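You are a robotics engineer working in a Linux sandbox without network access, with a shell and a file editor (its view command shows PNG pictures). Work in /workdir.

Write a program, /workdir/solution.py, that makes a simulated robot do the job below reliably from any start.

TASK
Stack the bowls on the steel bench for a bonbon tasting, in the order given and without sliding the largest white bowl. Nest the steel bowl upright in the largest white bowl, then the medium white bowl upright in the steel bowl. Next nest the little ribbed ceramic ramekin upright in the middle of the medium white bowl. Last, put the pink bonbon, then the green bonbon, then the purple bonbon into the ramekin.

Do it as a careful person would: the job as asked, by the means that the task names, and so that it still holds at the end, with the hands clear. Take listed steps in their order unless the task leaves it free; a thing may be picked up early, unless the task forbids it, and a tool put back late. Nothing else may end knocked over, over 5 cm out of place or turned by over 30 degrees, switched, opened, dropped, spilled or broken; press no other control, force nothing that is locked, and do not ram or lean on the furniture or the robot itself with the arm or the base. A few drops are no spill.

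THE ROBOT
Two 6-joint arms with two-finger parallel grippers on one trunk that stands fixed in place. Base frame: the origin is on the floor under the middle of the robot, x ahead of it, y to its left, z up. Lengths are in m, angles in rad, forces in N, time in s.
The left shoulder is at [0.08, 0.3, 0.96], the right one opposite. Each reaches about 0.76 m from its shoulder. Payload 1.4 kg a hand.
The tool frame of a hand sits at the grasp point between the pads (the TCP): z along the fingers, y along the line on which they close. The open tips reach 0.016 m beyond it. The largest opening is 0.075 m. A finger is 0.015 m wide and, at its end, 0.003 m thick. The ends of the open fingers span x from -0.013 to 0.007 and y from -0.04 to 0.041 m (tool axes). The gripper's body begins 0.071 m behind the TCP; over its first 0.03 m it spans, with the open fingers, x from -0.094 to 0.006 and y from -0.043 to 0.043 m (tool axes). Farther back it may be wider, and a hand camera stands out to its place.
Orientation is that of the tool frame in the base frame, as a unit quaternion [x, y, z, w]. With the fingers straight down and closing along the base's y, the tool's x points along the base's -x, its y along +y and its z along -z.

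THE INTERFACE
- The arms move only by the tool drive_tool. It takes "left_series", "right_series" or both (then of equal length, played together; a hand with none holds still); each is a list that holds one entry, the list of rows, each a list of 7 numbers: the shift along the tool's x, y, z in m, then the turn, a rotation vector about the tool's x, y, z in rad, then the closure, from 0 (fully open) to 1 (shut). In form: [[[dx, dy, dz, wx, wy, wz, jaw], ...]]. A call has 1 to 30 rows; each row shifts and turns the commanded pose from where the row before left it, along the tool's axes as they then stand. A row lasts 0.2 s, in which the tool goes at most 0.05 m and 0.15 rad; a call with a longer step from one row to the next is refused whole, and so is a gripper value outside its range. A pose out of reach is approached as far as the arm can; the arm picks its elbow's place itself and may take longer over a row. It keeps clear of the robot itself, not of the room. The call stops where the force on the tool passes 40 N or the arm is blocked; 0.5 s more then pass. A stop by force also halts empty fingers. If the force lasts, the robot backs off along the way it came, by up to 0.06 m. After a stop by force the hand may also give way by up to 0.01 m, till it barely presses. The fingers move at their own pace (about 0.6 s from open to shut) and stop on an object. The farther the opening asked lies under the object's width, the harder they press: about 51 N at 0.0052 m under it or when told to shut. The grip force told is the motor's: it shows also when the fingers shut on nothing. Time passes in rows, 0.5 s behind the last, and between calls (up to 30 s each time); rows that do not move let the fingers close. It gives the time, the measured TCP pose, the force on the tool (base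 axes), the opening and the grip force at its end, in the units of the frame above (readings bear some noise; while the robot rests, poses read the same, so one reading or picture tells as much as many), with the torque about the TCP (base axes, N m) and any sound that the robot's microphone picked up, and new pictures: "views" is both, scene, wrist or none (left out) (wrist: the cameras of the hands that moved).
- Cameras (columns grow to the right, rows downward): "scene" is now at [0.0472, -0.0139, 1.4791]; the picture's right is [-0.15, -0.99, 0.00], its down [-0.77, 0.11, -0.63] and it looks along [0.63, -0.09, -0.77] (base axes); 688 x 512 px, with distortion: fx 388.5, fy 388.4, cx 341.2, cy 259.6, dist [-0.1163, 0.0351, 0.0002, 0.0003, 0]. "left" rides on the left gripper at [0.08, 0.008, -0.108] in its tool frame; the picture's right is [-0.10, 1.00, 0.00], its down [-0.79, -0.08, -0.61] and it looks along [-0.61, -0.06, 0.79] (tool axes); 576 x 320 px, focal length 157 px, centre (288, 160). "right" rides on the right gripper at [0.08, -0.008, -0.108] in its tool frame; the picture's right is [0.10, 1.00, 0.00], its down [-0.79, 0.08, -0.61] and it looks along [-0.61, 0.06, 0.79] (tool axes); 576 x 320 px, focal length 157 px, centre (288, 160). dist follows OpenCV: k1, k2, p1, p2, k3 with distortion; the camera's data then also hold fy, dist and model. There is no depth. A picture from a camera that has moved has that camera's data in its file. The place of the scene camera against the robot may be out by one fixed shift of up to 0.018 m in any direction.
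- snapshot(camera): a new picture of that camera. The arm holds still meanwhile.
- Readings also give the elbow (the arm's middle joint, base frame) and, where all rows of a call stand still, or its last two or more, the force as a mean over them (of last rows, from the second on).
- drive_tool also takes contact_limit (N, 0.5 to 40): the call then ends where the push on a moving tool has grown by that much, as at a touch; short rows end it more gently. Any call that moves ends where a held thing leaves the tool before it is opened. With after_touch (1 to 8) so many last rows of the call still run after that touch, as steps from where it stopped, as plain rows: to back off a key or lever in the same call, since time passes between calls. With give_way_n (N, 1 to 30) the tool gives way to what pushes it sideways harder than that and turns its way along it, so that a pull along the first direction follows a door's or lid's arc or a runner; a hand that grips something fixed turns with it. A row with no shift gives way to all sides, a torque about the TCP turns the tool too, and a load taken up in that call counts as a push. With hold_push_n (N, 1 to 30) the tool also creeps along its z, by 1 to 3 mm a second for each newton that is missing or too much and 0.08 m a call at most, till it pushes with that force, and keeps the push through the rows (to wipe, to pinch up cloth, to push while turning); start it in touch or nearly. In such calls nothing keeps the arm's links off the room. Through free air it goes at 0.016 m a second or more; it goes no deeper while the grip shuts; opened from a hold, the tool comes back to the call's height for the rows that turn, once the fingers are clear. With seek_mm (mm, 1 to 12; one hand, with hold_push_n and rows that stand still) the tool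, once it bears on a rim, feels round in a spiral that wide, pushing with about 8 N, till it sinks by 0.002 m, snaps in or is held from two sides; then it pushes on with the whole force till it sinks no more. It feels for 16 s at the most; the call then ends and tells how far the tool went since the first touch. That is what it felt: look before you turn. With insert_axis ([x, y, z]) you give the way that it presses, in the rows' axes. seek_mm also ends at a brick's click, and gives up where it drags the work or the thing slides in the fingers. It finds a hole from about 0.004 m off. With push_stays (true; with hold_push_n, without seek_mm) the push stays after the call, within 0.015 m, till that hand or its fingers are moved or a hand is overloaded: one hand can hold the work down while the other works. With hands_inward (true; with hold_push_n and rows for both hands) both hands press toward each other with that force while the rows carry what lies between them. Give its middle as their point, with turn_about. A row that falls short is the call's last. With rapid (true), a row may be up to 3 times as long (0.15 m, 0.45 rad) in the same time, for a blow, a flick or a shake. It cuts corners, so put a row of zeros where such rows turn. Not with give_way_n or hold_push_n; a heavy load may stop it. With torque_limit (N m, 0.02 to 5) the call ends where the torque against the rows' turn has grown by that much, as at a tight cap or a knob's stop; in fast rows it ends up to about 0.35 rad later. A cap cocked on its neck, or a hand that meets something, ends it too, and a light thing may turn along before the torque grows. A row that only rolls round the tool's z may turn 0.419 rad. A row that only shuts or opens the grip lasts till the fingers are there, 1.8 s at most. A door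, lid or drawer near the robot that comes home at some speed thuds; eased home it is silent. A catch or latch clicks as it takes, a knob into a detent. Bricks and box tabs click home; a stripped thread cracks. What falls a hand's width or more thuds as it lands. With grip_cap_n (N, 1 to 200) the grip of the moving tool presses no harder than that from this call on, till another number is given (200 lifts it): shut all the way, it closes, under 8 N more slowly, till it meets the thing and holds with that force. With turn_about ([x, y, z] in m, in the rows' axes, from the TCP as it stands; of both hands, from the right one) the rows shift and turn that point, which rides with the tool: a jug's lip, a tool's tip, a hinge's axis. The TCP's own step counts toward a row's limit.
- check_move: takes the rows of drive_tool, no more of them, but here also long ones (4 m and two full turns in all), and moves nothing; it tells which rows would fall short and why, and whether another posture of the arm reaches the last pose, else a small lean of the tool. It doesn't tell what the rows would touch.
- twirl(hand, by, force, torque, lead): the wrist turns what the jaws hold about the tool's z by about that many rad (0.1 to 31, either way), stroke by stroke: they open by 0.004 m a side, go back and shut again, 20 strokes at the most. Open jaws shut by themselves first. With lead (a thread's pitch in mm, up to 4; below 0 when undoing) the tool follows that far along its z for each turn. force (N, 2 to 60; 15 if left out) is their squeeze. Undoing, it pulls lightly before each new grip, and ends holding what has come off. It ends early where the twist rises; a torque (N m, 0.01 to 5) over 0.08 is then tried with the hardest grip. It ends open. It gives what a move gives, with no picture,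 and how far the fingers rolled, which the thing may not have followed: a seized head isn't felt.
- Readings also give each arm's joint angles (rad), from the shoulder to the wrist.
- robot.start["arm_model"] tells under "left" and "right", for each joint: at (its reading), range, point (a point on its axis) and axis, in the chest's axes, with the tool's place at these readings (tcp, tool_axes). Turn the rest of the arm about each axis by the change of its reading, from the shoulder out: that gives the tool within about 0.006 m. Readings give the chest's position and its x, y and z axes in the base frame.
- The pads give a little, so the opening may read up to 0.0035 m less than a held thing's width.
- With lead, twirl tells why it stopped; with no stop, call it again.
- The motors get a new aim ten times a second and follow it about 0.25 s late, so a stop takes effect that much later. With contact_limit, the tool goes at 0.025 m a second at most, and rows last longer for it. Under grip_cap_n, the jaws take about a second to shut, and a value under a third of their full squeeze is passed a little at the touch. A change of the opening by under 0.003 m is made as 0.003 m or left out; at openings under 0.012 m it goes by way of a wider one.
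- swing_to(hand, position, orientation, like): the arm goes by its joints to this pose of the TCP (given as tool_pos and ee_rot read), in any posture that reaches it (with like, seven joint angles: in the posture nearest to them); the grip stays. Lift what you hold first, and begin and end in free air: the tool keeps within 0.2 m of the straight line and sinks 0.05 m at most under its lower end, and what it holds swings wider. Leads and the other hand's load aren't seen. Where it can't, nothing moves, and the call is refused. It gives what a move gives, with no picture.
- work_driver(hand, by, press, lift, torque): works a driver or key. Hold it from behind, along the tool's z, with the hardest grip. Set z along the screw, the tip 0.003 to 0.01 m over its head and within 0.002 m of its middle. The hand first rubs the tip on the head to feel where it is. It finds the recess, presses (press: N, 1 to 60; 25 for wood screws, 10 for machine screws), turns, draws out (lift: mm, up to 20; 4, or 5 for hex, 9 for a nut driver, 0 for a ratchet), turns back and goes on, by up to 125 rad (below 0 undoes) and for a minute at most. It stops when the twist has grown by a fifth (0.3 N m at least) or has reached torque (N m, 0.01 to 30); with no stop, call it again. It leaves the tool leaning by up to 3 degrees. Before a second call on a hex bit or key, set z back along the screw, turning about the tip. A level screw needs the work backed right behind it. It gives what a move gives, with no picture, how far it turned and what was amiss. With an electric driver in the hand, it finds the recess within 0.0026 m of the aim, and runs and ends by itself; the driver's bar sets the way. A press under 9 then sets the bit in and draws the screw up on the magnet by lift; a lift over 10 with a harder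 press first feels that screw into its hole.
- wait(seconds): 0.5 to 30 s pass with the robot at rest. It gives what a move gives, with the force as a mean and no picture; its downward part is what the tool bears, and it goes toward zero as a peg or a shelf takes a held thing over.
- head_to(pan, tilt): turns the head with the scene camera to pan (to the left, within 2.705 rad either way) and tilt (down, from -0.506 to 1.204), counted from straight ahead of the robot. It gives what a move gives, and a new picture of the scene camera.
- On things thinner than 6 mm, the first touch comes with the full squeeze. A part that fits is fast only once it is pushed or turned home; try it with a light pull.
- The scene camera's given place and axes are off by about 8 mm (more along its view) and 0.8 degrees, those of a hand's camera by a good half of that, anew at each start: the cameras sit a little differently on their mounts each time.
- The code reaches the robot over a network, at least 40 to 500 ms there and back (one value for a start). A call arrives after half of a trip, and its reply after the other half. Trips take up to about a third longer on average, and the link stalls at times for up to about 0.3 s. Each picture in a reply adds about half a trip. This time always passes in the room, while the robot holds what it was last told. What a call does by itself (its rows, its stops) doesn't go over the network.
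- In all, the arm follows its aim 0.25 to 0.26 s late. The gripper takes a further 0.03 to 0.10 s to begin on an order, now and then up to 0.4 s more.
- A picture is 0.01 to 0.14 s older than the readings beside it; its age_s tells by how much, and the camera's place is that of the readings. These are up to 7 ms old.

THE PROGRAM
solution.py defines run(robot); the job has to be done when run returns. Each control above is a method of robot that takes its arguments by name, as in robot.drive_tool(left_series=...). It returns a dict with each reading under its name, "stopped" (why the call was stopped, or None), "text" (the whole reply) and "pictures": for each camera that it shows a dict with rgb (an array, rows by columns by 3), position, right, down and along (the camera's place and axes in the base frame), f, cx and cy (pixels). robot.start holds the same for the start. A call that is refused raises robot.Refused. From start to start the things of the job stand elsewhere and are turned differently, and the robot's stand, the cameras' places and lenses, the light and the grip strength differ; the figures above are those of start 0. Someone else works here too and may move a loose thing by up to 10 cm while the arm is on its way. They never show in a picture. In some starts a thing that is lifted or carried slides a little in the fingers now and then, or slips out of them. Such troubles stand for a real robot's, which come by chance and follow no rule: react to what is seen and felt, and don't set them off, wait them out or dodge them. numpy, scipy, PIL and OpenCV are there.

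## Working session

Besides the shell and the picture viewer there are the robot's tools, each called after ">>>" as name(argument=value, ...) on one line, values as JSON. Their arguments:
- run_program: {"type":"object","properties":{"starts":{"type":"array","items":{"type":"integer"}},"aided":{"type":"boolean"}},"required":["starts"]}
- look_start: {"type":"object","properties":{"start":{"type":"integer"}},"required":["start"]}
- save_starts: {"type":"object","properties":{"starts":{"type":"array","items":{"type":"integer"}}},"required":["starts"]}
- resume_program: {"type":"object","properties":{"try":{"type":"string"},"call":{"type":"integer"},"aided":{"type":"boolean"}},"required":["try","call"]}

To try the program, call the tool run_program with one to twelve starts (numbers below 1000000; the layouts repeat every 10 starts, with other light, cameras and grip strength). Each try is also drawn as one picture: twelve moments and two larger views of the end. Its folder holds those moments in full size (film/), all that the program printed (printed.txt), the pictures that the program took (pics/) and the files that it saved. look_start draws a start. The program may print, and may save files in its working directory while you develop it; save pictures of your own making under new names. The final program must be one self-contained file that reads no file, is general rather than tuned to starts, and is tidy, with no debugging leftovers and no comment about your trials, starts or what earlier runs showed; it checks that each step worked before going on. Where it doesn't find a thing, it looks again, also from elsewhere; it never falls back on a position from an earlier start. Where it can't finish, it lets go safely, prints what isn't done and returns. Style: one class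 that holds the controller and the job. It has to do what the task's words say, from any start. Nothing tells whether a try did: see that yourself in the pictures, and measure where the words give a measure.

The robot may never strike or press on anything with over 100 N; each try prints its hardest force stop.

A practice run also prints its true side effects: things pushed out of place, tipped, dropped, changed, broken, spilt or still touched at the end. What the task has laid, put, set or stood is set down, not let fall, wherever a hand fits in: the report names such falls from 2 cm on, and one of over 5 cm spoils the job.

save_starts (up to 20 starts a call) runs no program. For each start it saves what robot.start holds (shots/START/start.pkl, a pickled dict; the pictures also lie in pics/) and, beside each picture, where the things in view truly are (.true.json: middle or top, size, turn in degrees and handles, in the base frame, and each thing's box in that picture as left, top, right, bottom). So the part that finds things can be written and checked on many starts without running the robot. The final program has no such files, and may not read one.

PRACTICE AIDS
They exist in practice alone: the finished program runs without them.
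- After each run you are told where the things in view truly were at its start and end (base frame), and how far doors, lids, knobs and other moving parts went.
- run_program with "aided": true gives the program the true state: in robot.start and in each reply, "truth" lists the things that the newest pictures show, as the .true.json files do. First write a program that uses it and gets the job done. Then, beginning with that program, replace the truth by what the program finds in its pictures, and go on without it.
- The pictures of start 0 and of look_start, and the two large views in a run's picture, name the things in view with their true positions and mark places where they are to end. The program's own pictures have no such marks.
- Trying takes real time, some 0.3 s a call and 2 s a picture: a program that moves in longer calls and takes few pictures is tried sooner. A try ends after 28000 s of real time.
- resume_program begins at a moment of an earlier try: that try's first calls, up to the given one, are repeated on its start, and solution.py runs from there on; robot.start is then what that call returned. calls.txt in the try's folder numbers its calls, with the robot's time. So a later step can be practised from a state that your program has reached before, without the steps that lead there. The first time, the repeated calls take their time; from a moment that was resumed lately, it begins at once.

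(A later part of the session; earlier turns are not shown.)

View /tmp/a.png

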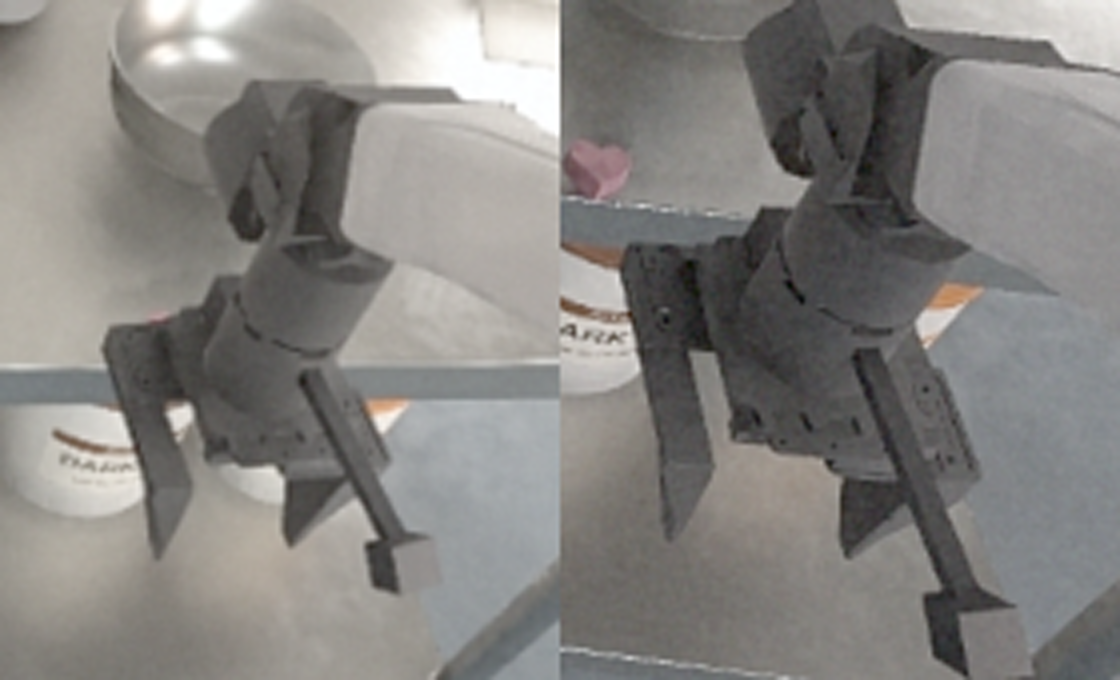

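```bash
cd /workdir && cat > solution.py <<'EOF'
import numpy as np, pickle, time
from scipy.spatial.transform import Rotation as Rot
np.set_printoptions(precision=4,suppress=True,linewidth=200)
def ori(az,pitch,roll=0):
    return (Rot.from_euler('z',az,degrees=True)*Rot.from_euler('y',180-pitch,degrees=True)*Rot.from_euler('z',roll,degrees=True))
def run(robot):
    log=[]
    st=[robot.start]
    def rec(tag,r):
        st[0]=r
        log.append((tag,r))
        print(tag,'t',r['time'],'stop',r['stopped'])
        for h in ('left','right'):
            print('   ',h,r[h+'_tool_pos'],r[h+'_ee_rot'],r[h+'_ft_force'],r[h+'_opening'],r[h+'_gripper_force'])
        return r
    def drive(tag,views='none',**k):
        return rec(tag,robot.drive_tool(views=views,**{h+'_series':[v] for h,v in k.items()}))
    def goto(tag,h,p,R,jaw=0,views='none'):
        r=st[0];p0=np.array(r[h+'_tool_pos']);R0=Rot.from_quat(r[h+'_ee_rot'])
        w=(R0.inv()*R).as_rotvec();d=np.array(p)-p0
        n=int(max(np.linalg.norm(w)/.14,np.linalg.norm(d)/.03))+1
        rows=[]
        for i in range(n):
            Ri=R0*Rot.from_rotvec(w*i/n)
            rows.append([*Ri.inv().apply(d/n),*(w/n),jaw])
        r=drive(tag,views,**{h:[[float(x) for x in a] for a in rows]})
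        print('    err',np.array(r[h+'_tool_pos'])-p,np.degrees((Rot.from_quat(r[h+'_ee_rot'])*R.inv()).as_rotvec()))
    up=[[0,0,-.04,0,0,0,0]]*5
    z=[[0,0,0,0,0,0,0]]*2
    r=drive('up',left=up,right=up);print(r['text']);print(r.keys())
    drive('zero',left=z,right=z)
    drive('zero',left=z,right=z)
    drive('zero',left=z,right=z)
    rec('wait',robot.wait(seconds=2))
    for i in range(6): drive('up2mm',left=[[0,0,-.002,0,0,0,0]],right=[[.002,0,0,0,0,0,0]])
    for i in range(6): drive('dn2mm',left=[[0,0,.002,0,0,0,0]],right=[[-.002,0,0,0,0,0,0]])
    r=robot.check_move(left_series=[[[-.4,0,0,0,0,0,0]]]);print(r)
    goto('parkR','right',[.25,-.55,1.1],ori(-45,20))
    rec('head',robot.head_to(pan=0,tilt=.75))
    goto('L1','left',[.45,.1,1.2],ori(-30,60),views='both')
    goto('L2','left',[.42,-.02,1.25],ori(-70,80),views='both')
    goto('L3','left',[.42,-.02,1.25],ori(-70,80,60),views='both')
    goto('L4','left',[.42,-.02,1.25],ori(-70,80,110),views='both')
    goto('L4b','left',[.42,-.02,1.25],ori(-70,80,0))
    goto('L5','left',[.42,-.02,1.25],ori(-70,80,-45),views='both')
    goto('L5s','left',[.42,-.02,1.25],ori(-70,80,-45),jaw=1,views='both')
    goto('L6','left',[.42,-.02,1.25],ori(-70,80,-110),jaw=1,views='both')
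    goto('L7','left',[.5,.2,1.15],ori(-15,45,0),jaw=.5,views='both')
    goto('L8','left',[.56,.18,1.08],ori(-15,45,0),jaw=0,views='both')
    goto('L9','left',[.58,.10,1.06],ori(-25,45,0),jaw=0,views='both')
    goto('L10','left',[.53,.22,1.0],ori(-10,30,0),jaw=0,views='both')
    goto('L11','left',[.53,.22,1.1],ori(-10,30,0),jaw=0)
    goto('parkL','left',[.25,.55,1.1],ori(45,20),views='scene')
    goto('R1','right',[.5,-.33,1.1],ori(0,45),views='both')
    goto('R2','right',[.56,-.3,1.05],ori(0,45),views='both')
    print(rec('snap',robot.snapshot(camera='right'))['text'])
    pickle.dump(log,open('log.pkl','wb'))
EOF
```

```text
(no output)
```

>>> run_program(starts=[0], aided=true)

```text
start 0: the program crashed; ended at 76 s after 37 calls; force stops 0; side effects: none; picture: runs/002_start0/film.png
truly, at the start (base frame, m): mixing bowl middle [0.594, -0.348, 0.938], turned 139.0 degrees; mixing bowl middle [0.581, -0.038, 0.943], turned -171.0 degrees; weighing bowl middle [0.64, 0.16, 0.935], turned 0.0 degrees; ramekin middle [0.61, 0.351, 0.923], turned 132.0 degrees; heart bonbon middle [0.544, -0.197, 0.907], turned -180.0 degrees; pointed bonbon middle [0.531, 0.236, 0.912], turned -146.0 degrees; domed bonbon middle [0.517, 0.135, 0.909], turned -129.0 degrees; round bonbon middle [0.6, 0.48, 0.91], turned 0.0 degrees; domed bonbon middle [0.829, 0.385, 0.913], turned -100.0 degrees; open gift box middle [0.84, 0.23, 0.916], turned -90.0 degrees
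truly, at the end (base frame, m): mixing bowl middle [0.594, -0.348, 0.938], turned 139.0 degrees; mixing bowl middle [0.581, -0.038, 0.943], turned -171.0 degrees; weighing bowl middle [0.689, 0.241, 0.935], turned 0.0 degrees; ramekin middle [0.61, 0.351, 0.923], turned 132.0 degrees; heart bonbon middle [0.544, -0.197, 0.907], turned -180.0 degrees; pointed bonbon middle [0.531, 0.236, 0.912], turned -146.0 degrees; domed bonbon middle [0.517, 0.135, 0.909], turned -129.0 degrees; chocolate jug middle [0.857, -0.259, 0.955], turned 81.0 degrees; round bonbon middle [0.6, 0.48, 0.91], turned 0.0 degrees; bar mould middle [0.83, 0.0, 0.912], turned -90.0 degrees
] [0.377, 0.911, -0.065, 0.154] [1.5, -0.7, 0.9] 0.075 0.1
    err [-0.0383 -0.0935  0.046 ] [-35.9549  19.1949   4.251 ]
L8 t 57.5 stop None
    left [0.5604, 0.1817, 1.0714] [0.12, 0.92, -0.05, 0.369] [5.0, -1.3, 2.8] 0.075 0.0
    right [0.2545, -0.551, 1.0956] [0.377, 0.911, -0.065, 0.154] [0.7, -1.4, 0.2] 0.075 0.0
    err [ 0.0004  0.0017 -0.0086] [0.136  1.272  0.0559]
L9 t 59.6 stop None
    left [0.5825, 0.1059, 1.0692] [0.196, 0.899, -0.077, 0.383] [-12.5, 4.3, -7.0] 0.075 0.0
    right [0.2544, -0.5511, 1.0956] [0.377, 0.911, -0.065, 0.154] [-0.2, -0.6, -1.0] 0.075 0.0
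    err [0.0025 0.0059 0.0092] [ 0.1893 -1.1943  0.6803]
L10 t 62.1 stop None
    left [0.53, 0.215, 0.989] [0.092, 0.963, -0.026, 0.251] [7.7, -2.0, 2.7] 0.075 0.0
    right [0.2545, -0.551, 1.0957] [0.377, 0.911, -0.065, 0.154] [1.9, -0.1, -0.6] 0.075 0.0
    err [ 0.    -0.005 -0.011] [-0.0809  0.7889 -0.974 ]
L11 t 64.3 stop None
    left [0.5285, 0.2208, 1.0928] [0.085, 0.959, -0.024, 0.268] [-2.3, 0.3, -1.2] 0.075 0.0
    right [0.2545, -0.551, 1.0957] [0.377, 0.911, -0.065, 0.154] [1.4, -0.4, 0.0] 0.075 0.0
    err [-0.0015  0.0008 -0.0072] [-0.2416 -1.2056 -0.1375]
parkL t 68.3 stop None
    left [0.2466, 0.5465, 1.0978] [-0.381, 0.908, 0.074, 0.156] [-2.7, -4.3, -5.1] 0.075 0.1
    right [0.2544, -0.551, 1.0958] [0.377, 0.911, -0.065, 0.154] [0.7, -0.9, 0.3] 0.075 0.0
    err [-0.0034 -0.0035 -0.0022] [0.5339 0.7227 0.683 ]
R1 t 72.0 stop None
    left [0.2465, 0.5467, 1.0979] [-0.381, 0.908, 0.074, 0.156] [-2.0, -3.0, -4.0] 0.075 0.1
    right [0.4947, -0.3296, 1.1021] [0.003, 0.924, 0.0, 0.382] [-4.9, 0.9, -1.8] 0.075 0.1
    err [-0.0053  0.0004  0.0021] [ 0.1316  0.0776 -0.3177]
R2 t 74.1 stop None
    left [0.2465, 0.5468, 1.098] [-0.382, 0.908, 0.074, 0.157] [-1.4, -2.8, -4.1] 0.075 0.0
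    right [0.5628, -0.3007, 1.0515] [-0.005, 0.924, -0.002, 0.384] [-9.4, 0.1, -5.4] 0.075 0.0
    err [ 0.0028 -0.0007  0.0015] [-0.4307 -0.134   0.4414]
Traceback (most recent call last):
  File "solution.py", line 56, in run
    print(rec('snap',robot.snapshot(camera='right'))['text'])
          ~~~^^^^^^^^^^^^^^^^^^^^^^^^^^^^^^^^^^^^^^^
  File "solution.py", line 12, in rec
    print(tag,'t',r['time'],'stop',r['stopped'])
                  ~^^^^^^^^
KeyError: 'time'
```

```bash
cd /workdir; ls runs runs/*; cat runs/002_start0/printed.txt | cut -c1-220 | grep -v "right \[0.254" | head -150; cat runs/002_start0/calls.txt | cut -c1-150 | head -8
```

```text
runs:
002_start0

runs/002_start0:
calls.txt
film
film.png
pics
printed.txt
solution.py
up t 1.6 stop None
    left [0.3964, 0.2998, 1.0093] [0.004, 1.0, 0.003, 0.002] [3.9, 0.3, 1.4] 0.075 0.2
    right [0.343, -0.5101, 1.0053] [0.002, 1.0, -0.005, -0.002] [-2.2, 1.8, -2.4] 0.075 0.1
time: 1.6
left_tool_pos: [0.3964, 0.2998, 1.0093]
left_ee_rot: [0.004, 1.0, 0.003, 0.002]
left_ft_force: [3.9, 0.3, 1.4]
left_ft_torque: [-0.02, 0.05, -0.02]
left_opening: 0.075
left_gripper_force: 0.2
left_joint angles: [0.003, 0.44, 0.0, 1.168, 1.531, 1.578, -0.003]
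left_elbow: [0.192, 0.299, 1.199]
left hand out of reach, approached as far as the arm can: row 4 (row 4: joint 4 at its end (1 is at the shoulder); short by 0.038 m and 0.0 rad)
right_tool_pos: [0.343, -0.5101, 1.0053]
right_ee_rot: [0.002, 1.0, -0.005, -0.002]
right_ft_force: [-2.2, 1.8, -2.4]
right_ft_torque: [0.0, 0.0, -0.07]
right_opening: 0.075
right_gripper_force: 0.1
right_joint angles: [-0.567, 0.476, 0.0, 1.131, 1.531, 1.581, -0.564]
right_elbow: [0.1788, -0.3761, 1.1949]
right hand out of reach, approached as far as the arm can: row 4 (row 4: joint 4 at its end (1 is at the shoulder); short by 0.037 m and 0.0 rad)
left joints allow a turn about the tool's z of: [2.094, -2.094]
right joints allow a turn about the tool's z of: [0.175, -1.396]
chest position: [-0.0001, -0.0, 0.9599]
chest axes: [[1.0, 0.0, 0.0], [0.0, 1.0, 0.0], [0.0, 0.0, 1.0]]
head pan, tilt: [-0.148, 0.885]
dict_keys(['stopped', 'text', 'time', 'left_tool_pos', 'left_ee_rot', 'left_ft_force', 'left_ft_torque', 'left_opening', 'left_gripper_force', 'left_joint angles', 'left_elbow', 'left hand out of reach, approached as far
zero t 3.0 stop None
    left [0.3964, 0.2998, 1.0092] [0.004, 1.0, 0.003, 0.002] [-0.4, -0.4, 0.6] 0.075 0.0
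    right [0.343, -0.5102, 1.0054] [0.002, 1.0, -0.005, -0.001] [-1.6, 1.2, -2.4] 0.075 0.1
zero t 4.4 stop None
    left [0.3964, 0.2998, 1.0092] [0.004, 1.0, 0.003, 0.002] [-0.7, -0.7, 0.1] 0.075 0.0
    right [0.3431, -0.5102, 1.0054] [0.002, 1.0, -0.005, -0.001] [-2.1, 1.5, -2.5] 0.075 0.1
zero t 5.8 stop None
    left [0.3963, 0.2999, 1.0093] [0.004, 1.0, 0.003, 0.002] [-0.7, 0.0, 0.5] 0.075 0.1
    right [0.3431, -0.5103, 1.0055] [0.002, 1.0, -0.005, -0.001] [-1.2, 1.3, -2.2] 0.075 0.0
wait t 8.8 stop None
    left [0.3964, 0.2999, 1.0092] [0.004, 1.0, 0.003, 0.002] [-0.8, -0.5, -0.8] 0.075 0.1
    right [0.3431, -0.5104, 1.0056] [0.002, 1.0, -0.005, -0.001] [-1.9, 1.4, -1.9] 0.075 0.1
up2mm t 10.1 stop None
    left [0.3964, 0.2999, 1.0092] [0.004, 1.0, 0.003, 0.002] [-0.3, -0.6, -0.8] 0.075 0.1
    right [0.343, -0.5106, 1.0057] [0.002, 1.0, -0.005, -0.001] [0.9, 0.9, 0.0] 0.075 0.1
up2mm t 11.3 stop None
    left [0.396, 0.2998, 1.0094] [0.004, 1.0, 0.003, 0.001] [1.9, -0.2, -0.1] 0.075 0.0
    right [0.3422, -0.5112, 1.006] [0.002, 1.0, -0.006, 0.0] [5.3, -2.9, 3.1] 0.075 0.1
up2mm t 12.5 stop None
    left [0.3962, 0.2995, 1.0094] [0.004, 1.0, 0.003, 0.002] [2.5, -0.6, 0.4] 0.075 0.0
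    right [0.3412, -0.5127, 1.006] [0.002, 1.0, -0.005, -0.001] [1.8, -1.2, -0.1] 0.075 0.0
up2mm t 13.7 stop None
    left [0.3962, 0.2995, 1.0094] [0.004, 1.0, 0.003, 0.002] [2.0, -0.2, 1.4] 0.075 0.0
    right [0.3391, -0.5117, 1.0061] [0.002, 1.0, -0.005, -0.002] [5.1, -3.7, 2.0] 0.075 0.0
up2mm t 14.9 stop None
    left [0.3961, 0.2995, 1.0095] [0.004, 1.0, 0.003, 0.002] [3.0, -0.2, 0.4] 0.075 0.1
    right [0.338, -0.512, 1.0068] [0.002, 1.0, -0.005, -0.001] [4.7, -2.0, 2.6] 0.075 0.1
up2mm t 16.1 stop None
    left [0.3961, 0.2995, 1.0095] [0.004, 1.0, 0.003, 0.002] [2.8, 0.4, 0.7] 0.075 0.0
    right [0.3354, -0.5106, 1.007] [0.002, 1.0, -0.004, -0.003] [4.4, -1.3, 0.8] 0.075 0.1
dn2mm t 17.3 stop None
    left [0.3961, 0.2996, 1.0095] [0.004, 1.0, 0.003, 0.002] [2.6, 0.6, 0.1] 0.075 0.1
    right [0.3358, -0.5099, 1.0069] [0.001, 1.0, -0.004, -0.004] [-3.8, 2.4, -2.7] 0.075 0.1
dn2mm t 18.5 stop None
    left [0.3962, 0.299, 1.0093] [0.004, 1.0, 0.003, 0.002] [3.7, -0.5, 2.0] 0.075 0.0
    right [0.337, -0.511, 1.0089] [0.001, 1.0, -0.006, 0.001] [-0.3, -1.3, 1.3] 0.075 0.0
dn2mm t 19.7 stop None
    left [0.3956, 0.2995, 1.007] [0.004, 1.0, 0.004, 0.0] [0.7, -0.5, -0.3] 0.075 0.0
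    right [0.3382, -0.5116, 1.0098] [0.001, 1.0, -0.008, 0.003] [-2.2, 2.0, -0.9] 0.075 0.1
dn2mm t 20.9 stop None
    left [0.3965, 0.2989, 1.0052] [0.005, 1.0, 0.004, 0.0] [4.9, 0.1, 1.9] 0.075 0.0
    right [0.3404, -0.5121, 1.0105] [0.0, 1.0, -0.009, 0.004] [-4.3, 3.5, -3.3] 0.075 0.1
dn2mm t 22.1 stop None
    left [0.396, 0.2991, 1.0024] [0.005, 1.0, 0.004, 0.0] [5.2, -0.4, 2.4] 0.075 0.1
    right [0.3413, -0.5123, 1.0108] [0.0, 1.0, -0.01, 0.005] [-3.4, 1.5, 0.1] 0.075 0.1
dn2mm t 23.3 stop None
    left [0.3965, 0.2991, 1.0006] [0.005, 1.0, 0.004, 0.001] [4.0, 0.4, 2.6] 0.075 0.0
    right [0.343, -0.5127, 1.0101] [0.0, 1.0, -0.01, 0.005] [-5.7, 2.5, -4.0] 0.075 0.1
{'stopped': None, 'text': 'left hand would fall short: row 1 (row 1: joint 4 at its end (1 is at the shoulder); short by 0.379 m and 0.0 rad; no clear posture reaches the last pose from here)', 'left hand would fall shor
parkR t 26.2 stop None
    left [0.3965, 0.2991, 1.0006] [0.005, 1.0, 0.004, 0.001] [3.7, 0.3, 1.4] 0.075 0.1
    err [ 0.0049 -0.0009 -0.0053] [0.6382 0.8112 0.0604]
head t 27.8 stop None
    left [0.3964, 0.2991, 1.0006] [0.005, 1.0, 0.004, 0.001] [4.2, 0.2, 1.6] 0.075 0.0
L1 t 31.2 stop None
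    left [0.4484, 0.1015, 1.1991] [0.222, 0.84, -0.13, 0.478] [4.4, -0.5, 2.3] 0.075 0.1
    err [-0.0016  0.0015 -0.0009] [0.0039 0.7154 0.1887]
L2 t 33.9 stop None
    left [0.4189, -0.018, 1.2507] [0.44, 0.63, -0.362, 0.527] [-4.0, 2.5, -5.0] 0.075 0.1
    err [-0.0011  0.002   0.0007] [ 0.6004 -0.2454  0.5044]
L3 t 36.9 stop None
    left [0.4225, -0.0233, 1.2496] [0.694, 0.32, -0.059, 0.642] [1.5, 0.1, 0.7] 0.075 0.1
    err [ 0.0025 -0.0033 -0.0004] [-0.2864 -0.0977 -0.4957]
L4 t 39.8 stop None
    left [0.4188, -0.0221, 1.2497] [0.766, 0.001, 0.221, 0.604] [-1.1, -0.5, -0.7] 0.075 0.0
    err [-0.0012 -0.0021 -0.0003] [-0.0263 -0.0332  0.1682]
L4b t 44.0 stop None
    left [0.4176, -0.0182, 1.2543] [0.443, 0.621, -0.363, 0.535] [-6.3, 2.2, -8.0] 0.075 0.0
    err [-0.0024  0.0018  0.0043] [-0.0737 -1.4401  0.113 ]
L5 t 46.2 stop None
    left [0.4187, -0.0186, 1.2508] [0.166, 0.749, -0.544, 0.341] [-4.7, 1.1, -3.7] 0.075 0.0
    err [-0.0013  0.0014  0.0008] [-0.0009  0.4418 -0.3414]
L5s t 48.4 stop None
    left [0.4209, -0.0197, 1.2521] [0.164, 0.746, -0.546, 0.346] [0.8, -0.5, 2.4] 0.0 39.2
    err [0.0009 0.0003 0.0021] [-0.5325  0.0569  0.0043]
L6 t 51.7 stop None
    left [0.4231, -0.022, 1.2419] [-0.265, 0.723, -0.638, -0.002] [6.3, -3.5, 5.0] 0.0 39.6
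    err [ 0.0031 -0.002  -0.0081] [0.5672 0.5295 0.0052]
L7 t 54.8 stop None
    left [0.4617, 0.1065, 1.196] [-0.045, 0.909, -0.334, 0.244] [0.7, -0.3, 0.9] 0.0381 0.1
    err [-0.0383 -0.0935  0.046 ] [-35.9549  19.1949   4.251 ]
L8 t 57.5 stop None
    left [0.5604, 0.1817, 1.0714] [0.12, 0.92, -0.05, 0.369] [5.0, -1.3, 2.8] 0.075 0.0
    err [ 0.0004  0.0017 -0.0086] [0.136  1.272  0.0559]
L9 t 59.6 stop None
    left [0.5825, 0.1059, 1.0692] [0.196, 0.899, -0.077, 0.383] [-12.5, 4.3, -7.0] 0.075 0.0
    err [0.0025 0.0059 0.0092] [ 0.1893 -1.1943  0.6803]
L10 t 62.1 stop None
    left [0.53, 0.215, 0.989] [0.092, 0.963, -0.026, 0.251] [7.7, -2.0, 2.7] 0.075 0.0
    err [ 0.    -0.005 -0.011] [-0.0809  0.7889 -0.974 ]
L11 t 64.3 stop None
    left [0.5285, 0.2208, 1.0928] [0.085, 0.959, -0.024, 0.268] [-2.3, 0.3, -1.2] 0.075 0.0
    err [-0.0015  0.0008 -0.0072] [-0.2416 -1.2056 -0.1375]
parkL t 68.3 stop None
    left [0.2466, 0.5465, 1.0978] [-0.381, 0.908, 0.074, 0.156] [-2.7, -4.3, -5.1] 0.075 0.1
    err [-0.0034 -0.0035 -0.0022] [0.5339 0.7227 0.683 ]
R1 t 72.0 stop None
    left [0.2465, 0.5467, 1.0979] [-0.381, 0.908, 0.074, 0.156] [-2.0, -3.0, -4.0] 0.075 0.1
    right [0.4947, -0.3296, 1.1021] [0.003, 0.924, 0.0, 0.382] [-4.9, 0.9, -1.8] 0.075 0.1
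    err [-0.0053  0.0004  0.0021] [ 0.1316  0.0776 -0.3177]
R2 t 74.1 stop None
    left [0.2465, 0.5468, 1.098] [-0.382, 0.908, 0.074, 0.157] [-1.4, -2.8, -4.1] 0.075 0.0
    right [0.5628, -0.3007, 1.0515] [-0.005, 0.924, -0.002, 0.384] [-9.4, 0.1, -5.4] 0.075 0.0
    err [ 0.0028 -0.0007  0.0015] [-0.4307 -0.134   0.4414]
Traceback (most recent call last):
  File "solution.py", line 56, in run
    print(rec('snap',robot.snapshot(camera='right'))['text'])
          ~~~^^^^^^^^^^^^^^^^^^^^^^^^^^^^^^^^^^^^^^^
  File "solution.py", line 12, in rec
    print(tag,'t',r['time'],'stop',r['stopped'])
                  ~^^^^^^^^
KeyError: 'time'
1 1.6 s drive_tool
2 3.0 s drive_tool
3 4.4 s drive_tool
4 5.8 s drive_tool
5 8.8 s wait
6 10.1 s drive_tool
7 11.3 s drive_tool
8 12.5 s drive_tool
```

View /workdir/runs/002_start0/film.png

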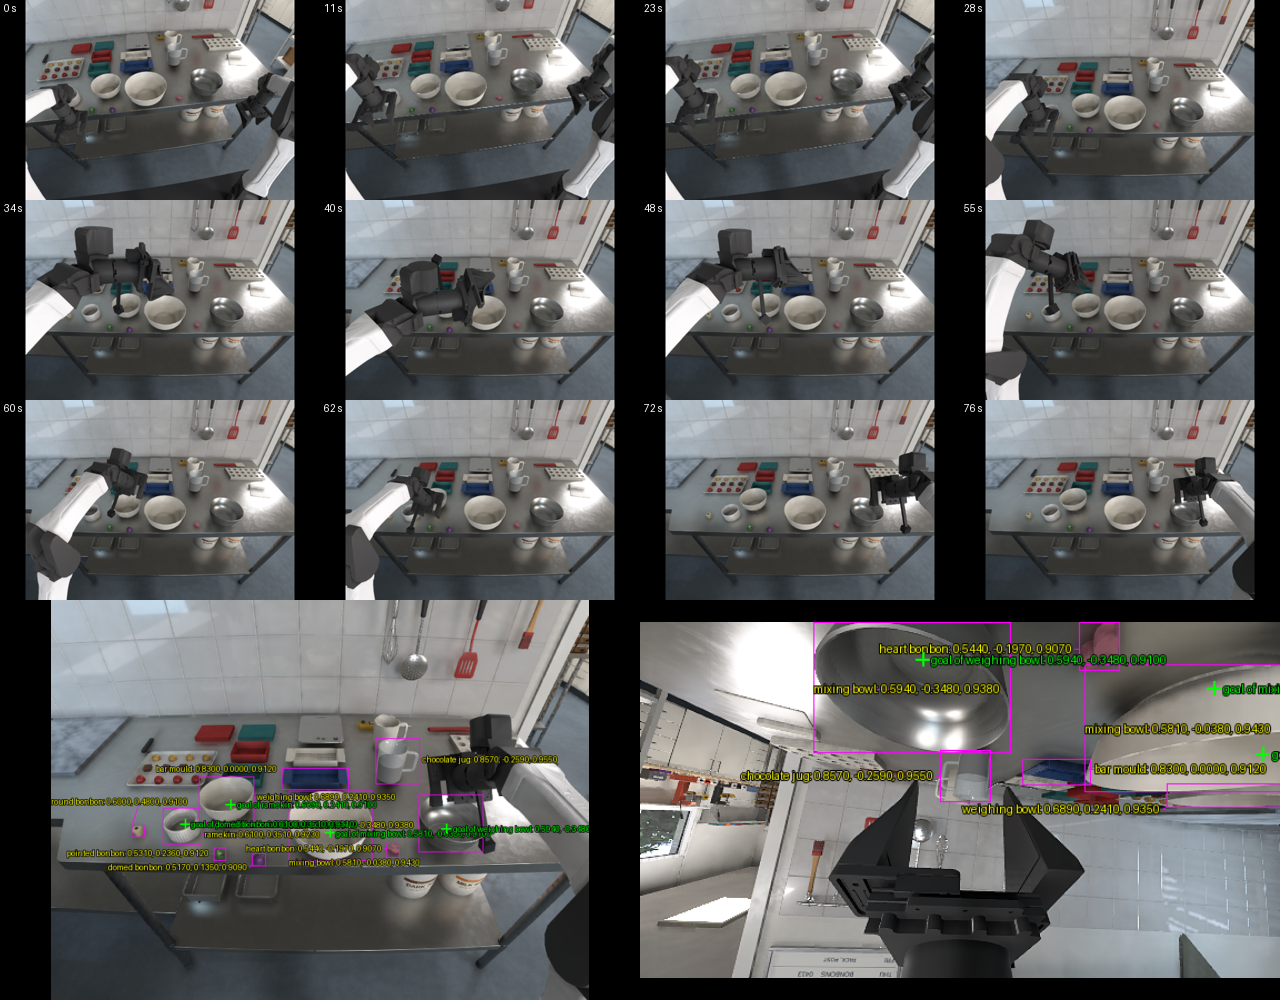

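```bash
cd /workdir; ls runs/002_start0/pics | tr '\n' ' '; python3 -c "
import cv2,numpy as np,glob
fs=sorted(glob.glob('runs/002_start0/pics/*scene.png'))
g=lambda x:(255*(x/255.)**0.55).astype(np.uint8)
ims=[cv2.resize(g(cv2.imread(f))[40:360,100:440],None,fx=1.5,fy=1.5,interpolation=cv2.INTER_CUBIC) for f in fs[3:9]]
print(fs)
cv2.imwrite('/tmp/a.png',np.vstack([np.hstack(ims[:3]),np.hstack(ims[3:])]))
fs=sorted(glob.glob('runs/002_start0/pics/*left.png'))[-6:]+sorted(glob.glob('runs/002_start0/pics/*right.png'))[-3:-1]
print(fs)
ims=[cv2.imread(f) for f in fs]
cv2.imwrite('/tmp/b.png',np.vstack([np.hstack(ims[i:i+2]) for i in range(0,8,2)]))
"
```

```text
000_left.json 000_left.png 000_right.json 000_right.png 000_scene.json 000_scene.png 024_scene.json 024_scene.png 025_left.json 025_left.png 025_scene.json 025_scene.png 026_left.json 026_left.png 026_scene.json 026_scene.png 027_left.json 027_left.png 027_scene.json 027_scene.png 028_left.json 028_left.png 028_scene.json 028_scene.png 030_left.json 030_left.png 030_scene.json 030_scene.png 031_left.json 031_left.png 031_scene.json 031_scene.png 032_left.json 032_left.png 032_scene.json 032_scene.png 033_left.json 033_left.png 033_scene.json 033_scene.png 034_left.json 034_left.png 034_scene.json 034_scene.png 035_left.json 035_left.png 035_scene.json 035_scene.png 036_left.json 036_left.png 036_scene.json 036_scene.png 038_scene.json 038_scene.png 039_right.json 039_right.png 039_scene.json 039_scene.png 040_right.json 040_right.png 040_scene.json 040_scene.png 041_right.json 041_right.png ['runs/002_start0/pics/000_scene.png', 'runs/002_start0/pics/024_scene.png', 'runs/002_start0/pics/025_scene.png', 'runs/002_start0/pics/026_scene.png', 'runs/002_start0/pics/027_scene.png', 'runs/002_start0/pics/028_scene.png',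 'runs/002_start0/pics/030_scene.png', 'runs/002_start0/pics/031_scene.png', 'runs/002_start0/pics/032_scene.png', 'runs/002_start0/pics/033_scene.png', 'runs/002_start0/pics/034_scene.png', 'runs/002_start0/pics/035_scene.png', 'runs/002_start0/pics/036_scene.png', 'runs/002_start0/pics/038_scene.png', 'runs/002_start0/pics/039_scene.png', 'runs/002_start0/pics/040_scene.png']
['runs/002_start0/pics/031_left.png', 'runs/002_start0/pics/032_left.png', 'runs/002_start0/pics/033_left.png', 'runs/002_start0/pics/034_left.png', 'runs/002_start0/pics/035_left.png', 'runs/002_start0/pics/036_left.png', 'runs/002_start0/pics/039_right.png', 'runs/002_start0/pics/040_right.png']
```

View /tmp/a.png

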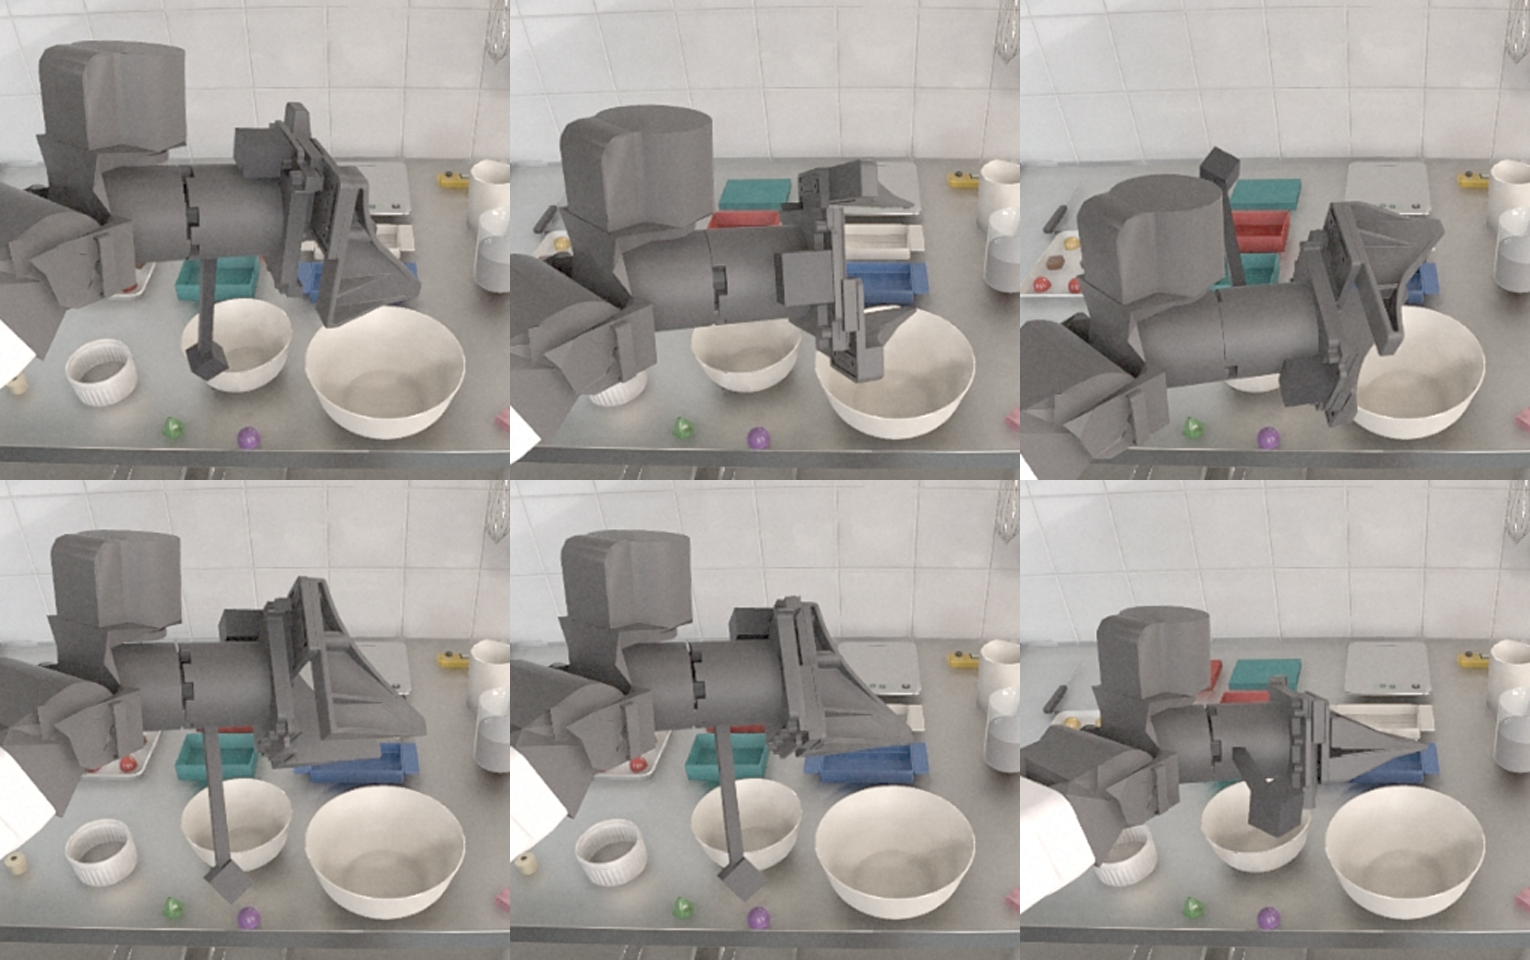

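View /tmp/b.png

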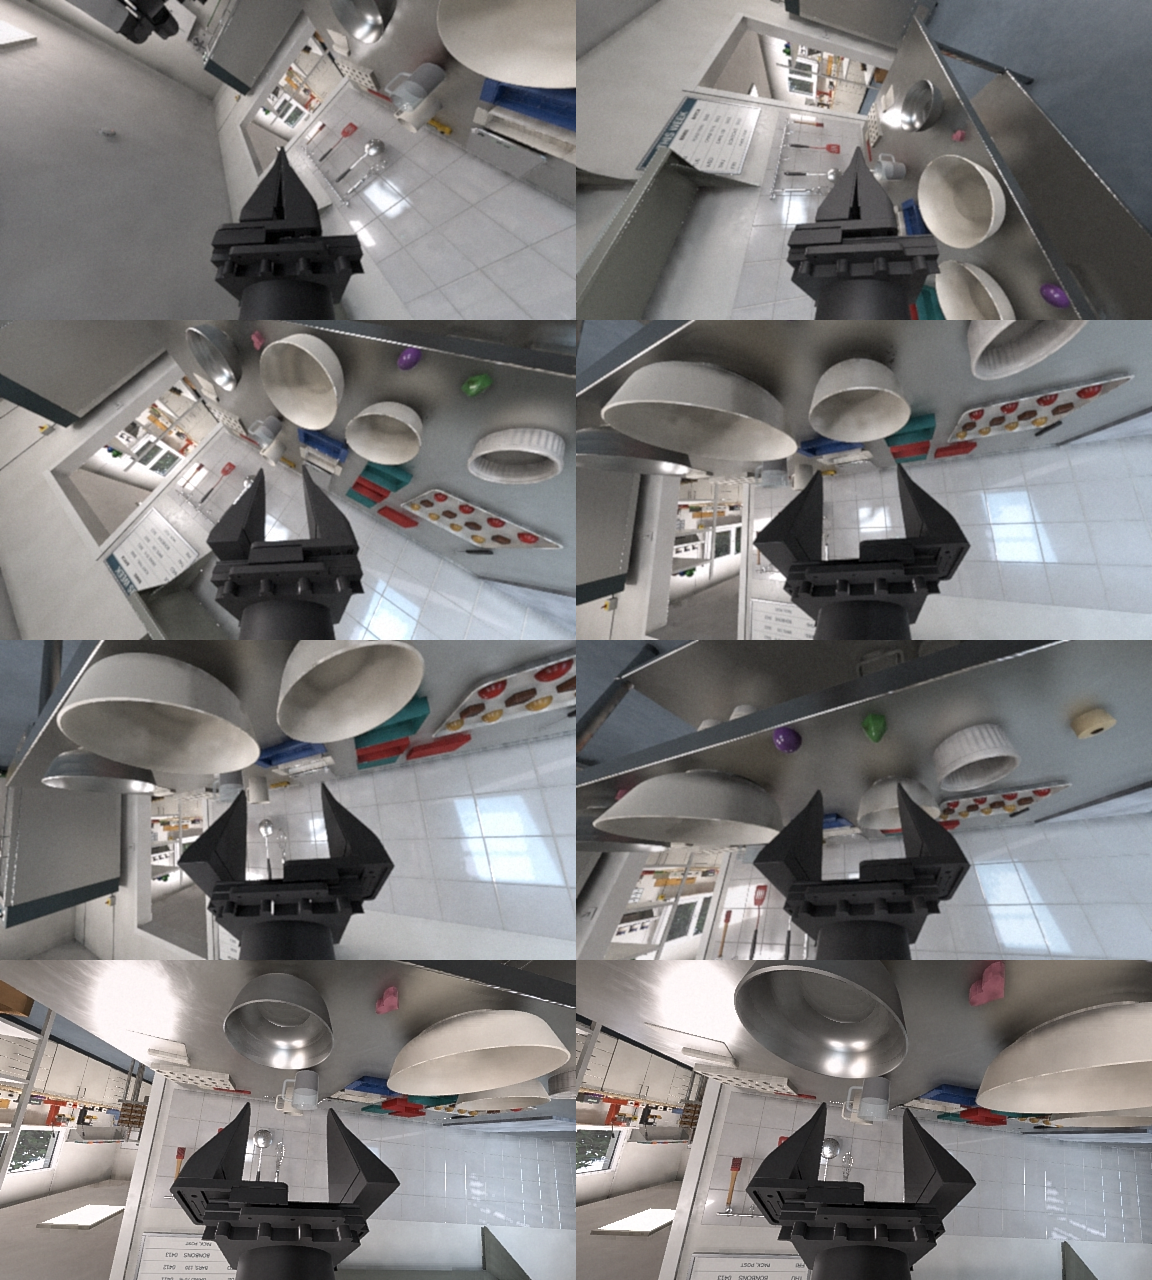

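```bash
cd /workdir; python3 -c "
import cv2,numpy as np,glob,json,pickle
rows=[]
for i in (0,4,5,17):
    s=pickle.load(open(f'shots/{i}/start.pkl','rb'));im=s['pictures']['scene']['rgb'][:,:,::-1]
    T=[t for t in json.load(open(f'shots/{i}/pics/000_scene.true.json'))['things']]
    b=T[1]['box'];cx,cy=(b[0]+b[2])//2,(b[1]+b[3])//2
    rows.append(cv2.resize(im[cy-55:cy+60,cx-230:cx+210],None,fx=3.2,fy=3.2,interpolation=cv2.INTER_CUBIC))
cv2.imwrite('/tmp/a.png',np.vstack(rows))
"
```

```text
(no output)
```

View /tmp/a.png

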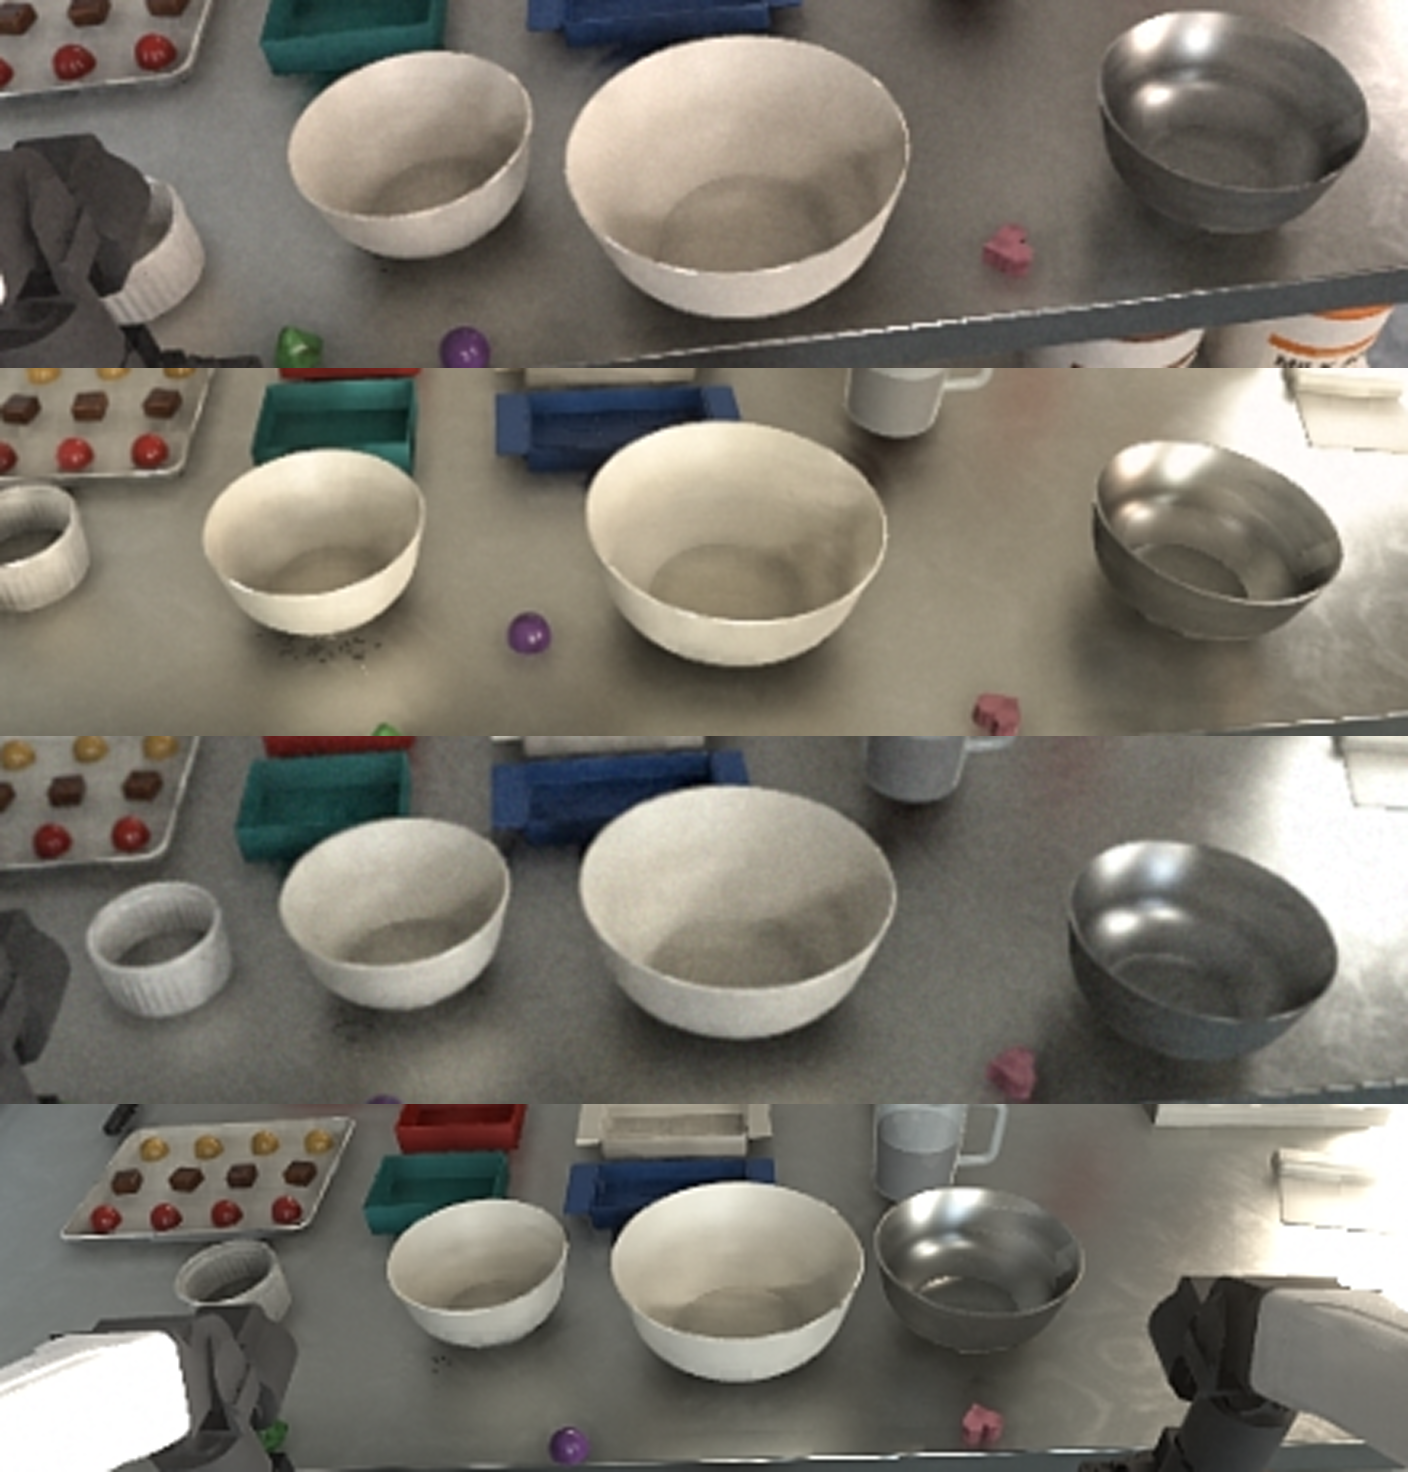

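```bash
cd /workdir && cat > solution.py <<'EOF'
import numpy as np, pickle, time
from scipy.spatial.transform import Rotation as Rot
np.set_printoptions(precision=4,suppress=True,linewidth=200)
def ori(az,pitch,roll=0):
    return (Rot.from_euler('z',az,degrees=True)*Rot.from_euler('y',180-pitch,degrees=True)*Rot.from_euler('z',roll,degrees=True))
def run(robot):
    log=[];cmd={}
    rng=np.random.default_rng(0)
    def rec(tag,r,h=None):
        log.append((tag,h,(cmd[h][0].copy(),cmd[h][1].as_matrix()) if h else None,r))
        if h: print(tag,h,r['time'],r['stopped'],'err',np.array(r[h+'_tool_pos'])-cmd[h][0],np.degrees((Rot.from_quat(r[h+'_ee_rot'])*cmd[h][1].inv()).as_rotvec()).round(1),r[h+'_ft_force'],[k for k in r if 'reach' in k])
        return r
    def goto(tag,h,p,R,jaw=0,views='none'):
        p0,R0=cmd[h]
        w=(R0.inv()*R).as_rotvec();d=np.array(p)-p0
        n=int(max(np.linalg.norm(w)/.14,np.linalg.norm(d)/.03))+1
        rows=[]
        for i in range(n):
            Ri=R0*Rot.from_rotvec(w*i/n)
            rows.append([float(x) for x in [*Ri.inv().apply(d/n),*(w/n),jaw]])
        cmd[h]=(np.array(p,float),R)
        return rec(tag,robot.drive_tool(views=views,**{h+'_series':[rows]}),h)
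    def swing(tag,h,p,R):
        cmd[h]=(np.array(p,float),R)
        return rec(tag,robot.swing_to(hand=h,position=list(map(float,p)),orientation=R.as_quat().tolist()),h)
    rec('start',robot.start)
    up=[[0,0,-.04,0,0,0,0]]*2
    robot.drive_tool(left_series=[up],right_series=[up],views='none')
    swing('park','left',[.25,.55,1.1],ori(45,30))
    swing('park','right',[.25,-.55,1.1],ori(-45,30))
    rec('head',robot.head_to(pan=0,tilt=.75))
    for h,s in (('left',1),('right',-1)):
        for i,(p,pitch,roll) in enumerate([([.45,.3,1.12],30,0),([.5,.25,1.08],30,0),([.58,.2,1.08],45,0),([.62,.1,1.08],55,0),([.66,.2,1.06],60,0),([.68,.3,1.06],65,0),([.6,.35,1.08],45,25),([.55,.2,1.1],35,-60),([.55,.2,1.1],35,-100),([.5,.2,1.1],35,0),([.55,.1,1.1],35,80),([.45,.3,1.08],25,0),([.44,.3,.96],45,0),([.44,.12,.96],45,0),([.44,.2,1.1],35,0)]):
            p=np.array(p)*[1,s,1];az=np.degrees(np.arctan2(p[1]-.3*s,p[0]-.06))
            if abs(roll)==0 and i==9 or i==11: goto('via',h,cmd[h][0],ori(az,35,0))
            goto(f'v{i}',h,p,ori(az,pitch,roll*s),views='wrist')
        p=np.array([.62,.1*s,1.1]);R=ori(-20*s,55,0)
        goto('base',h,p,R)
        for ax in range(3):
            for k in (1,2,3,4,3,2,1,0,-1,-2,0):
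                goto(f's{ax}_{k}',h,p+np.eye(3)[ax]*.003*k,R)
        for i in range(14):
            goto(f'r{i}',h,p+rng.uniform(-.025,.025,3),R*Rot.from_rotvec(rng.uniform(-.06,.06,3)))
        goto('park',h,[.25,.55*s,1.1],ori(45*s,30),views='scene')
    pickle.dump(log,open('log.pkl','wb'))
EOF
```

```text
(no output)
```

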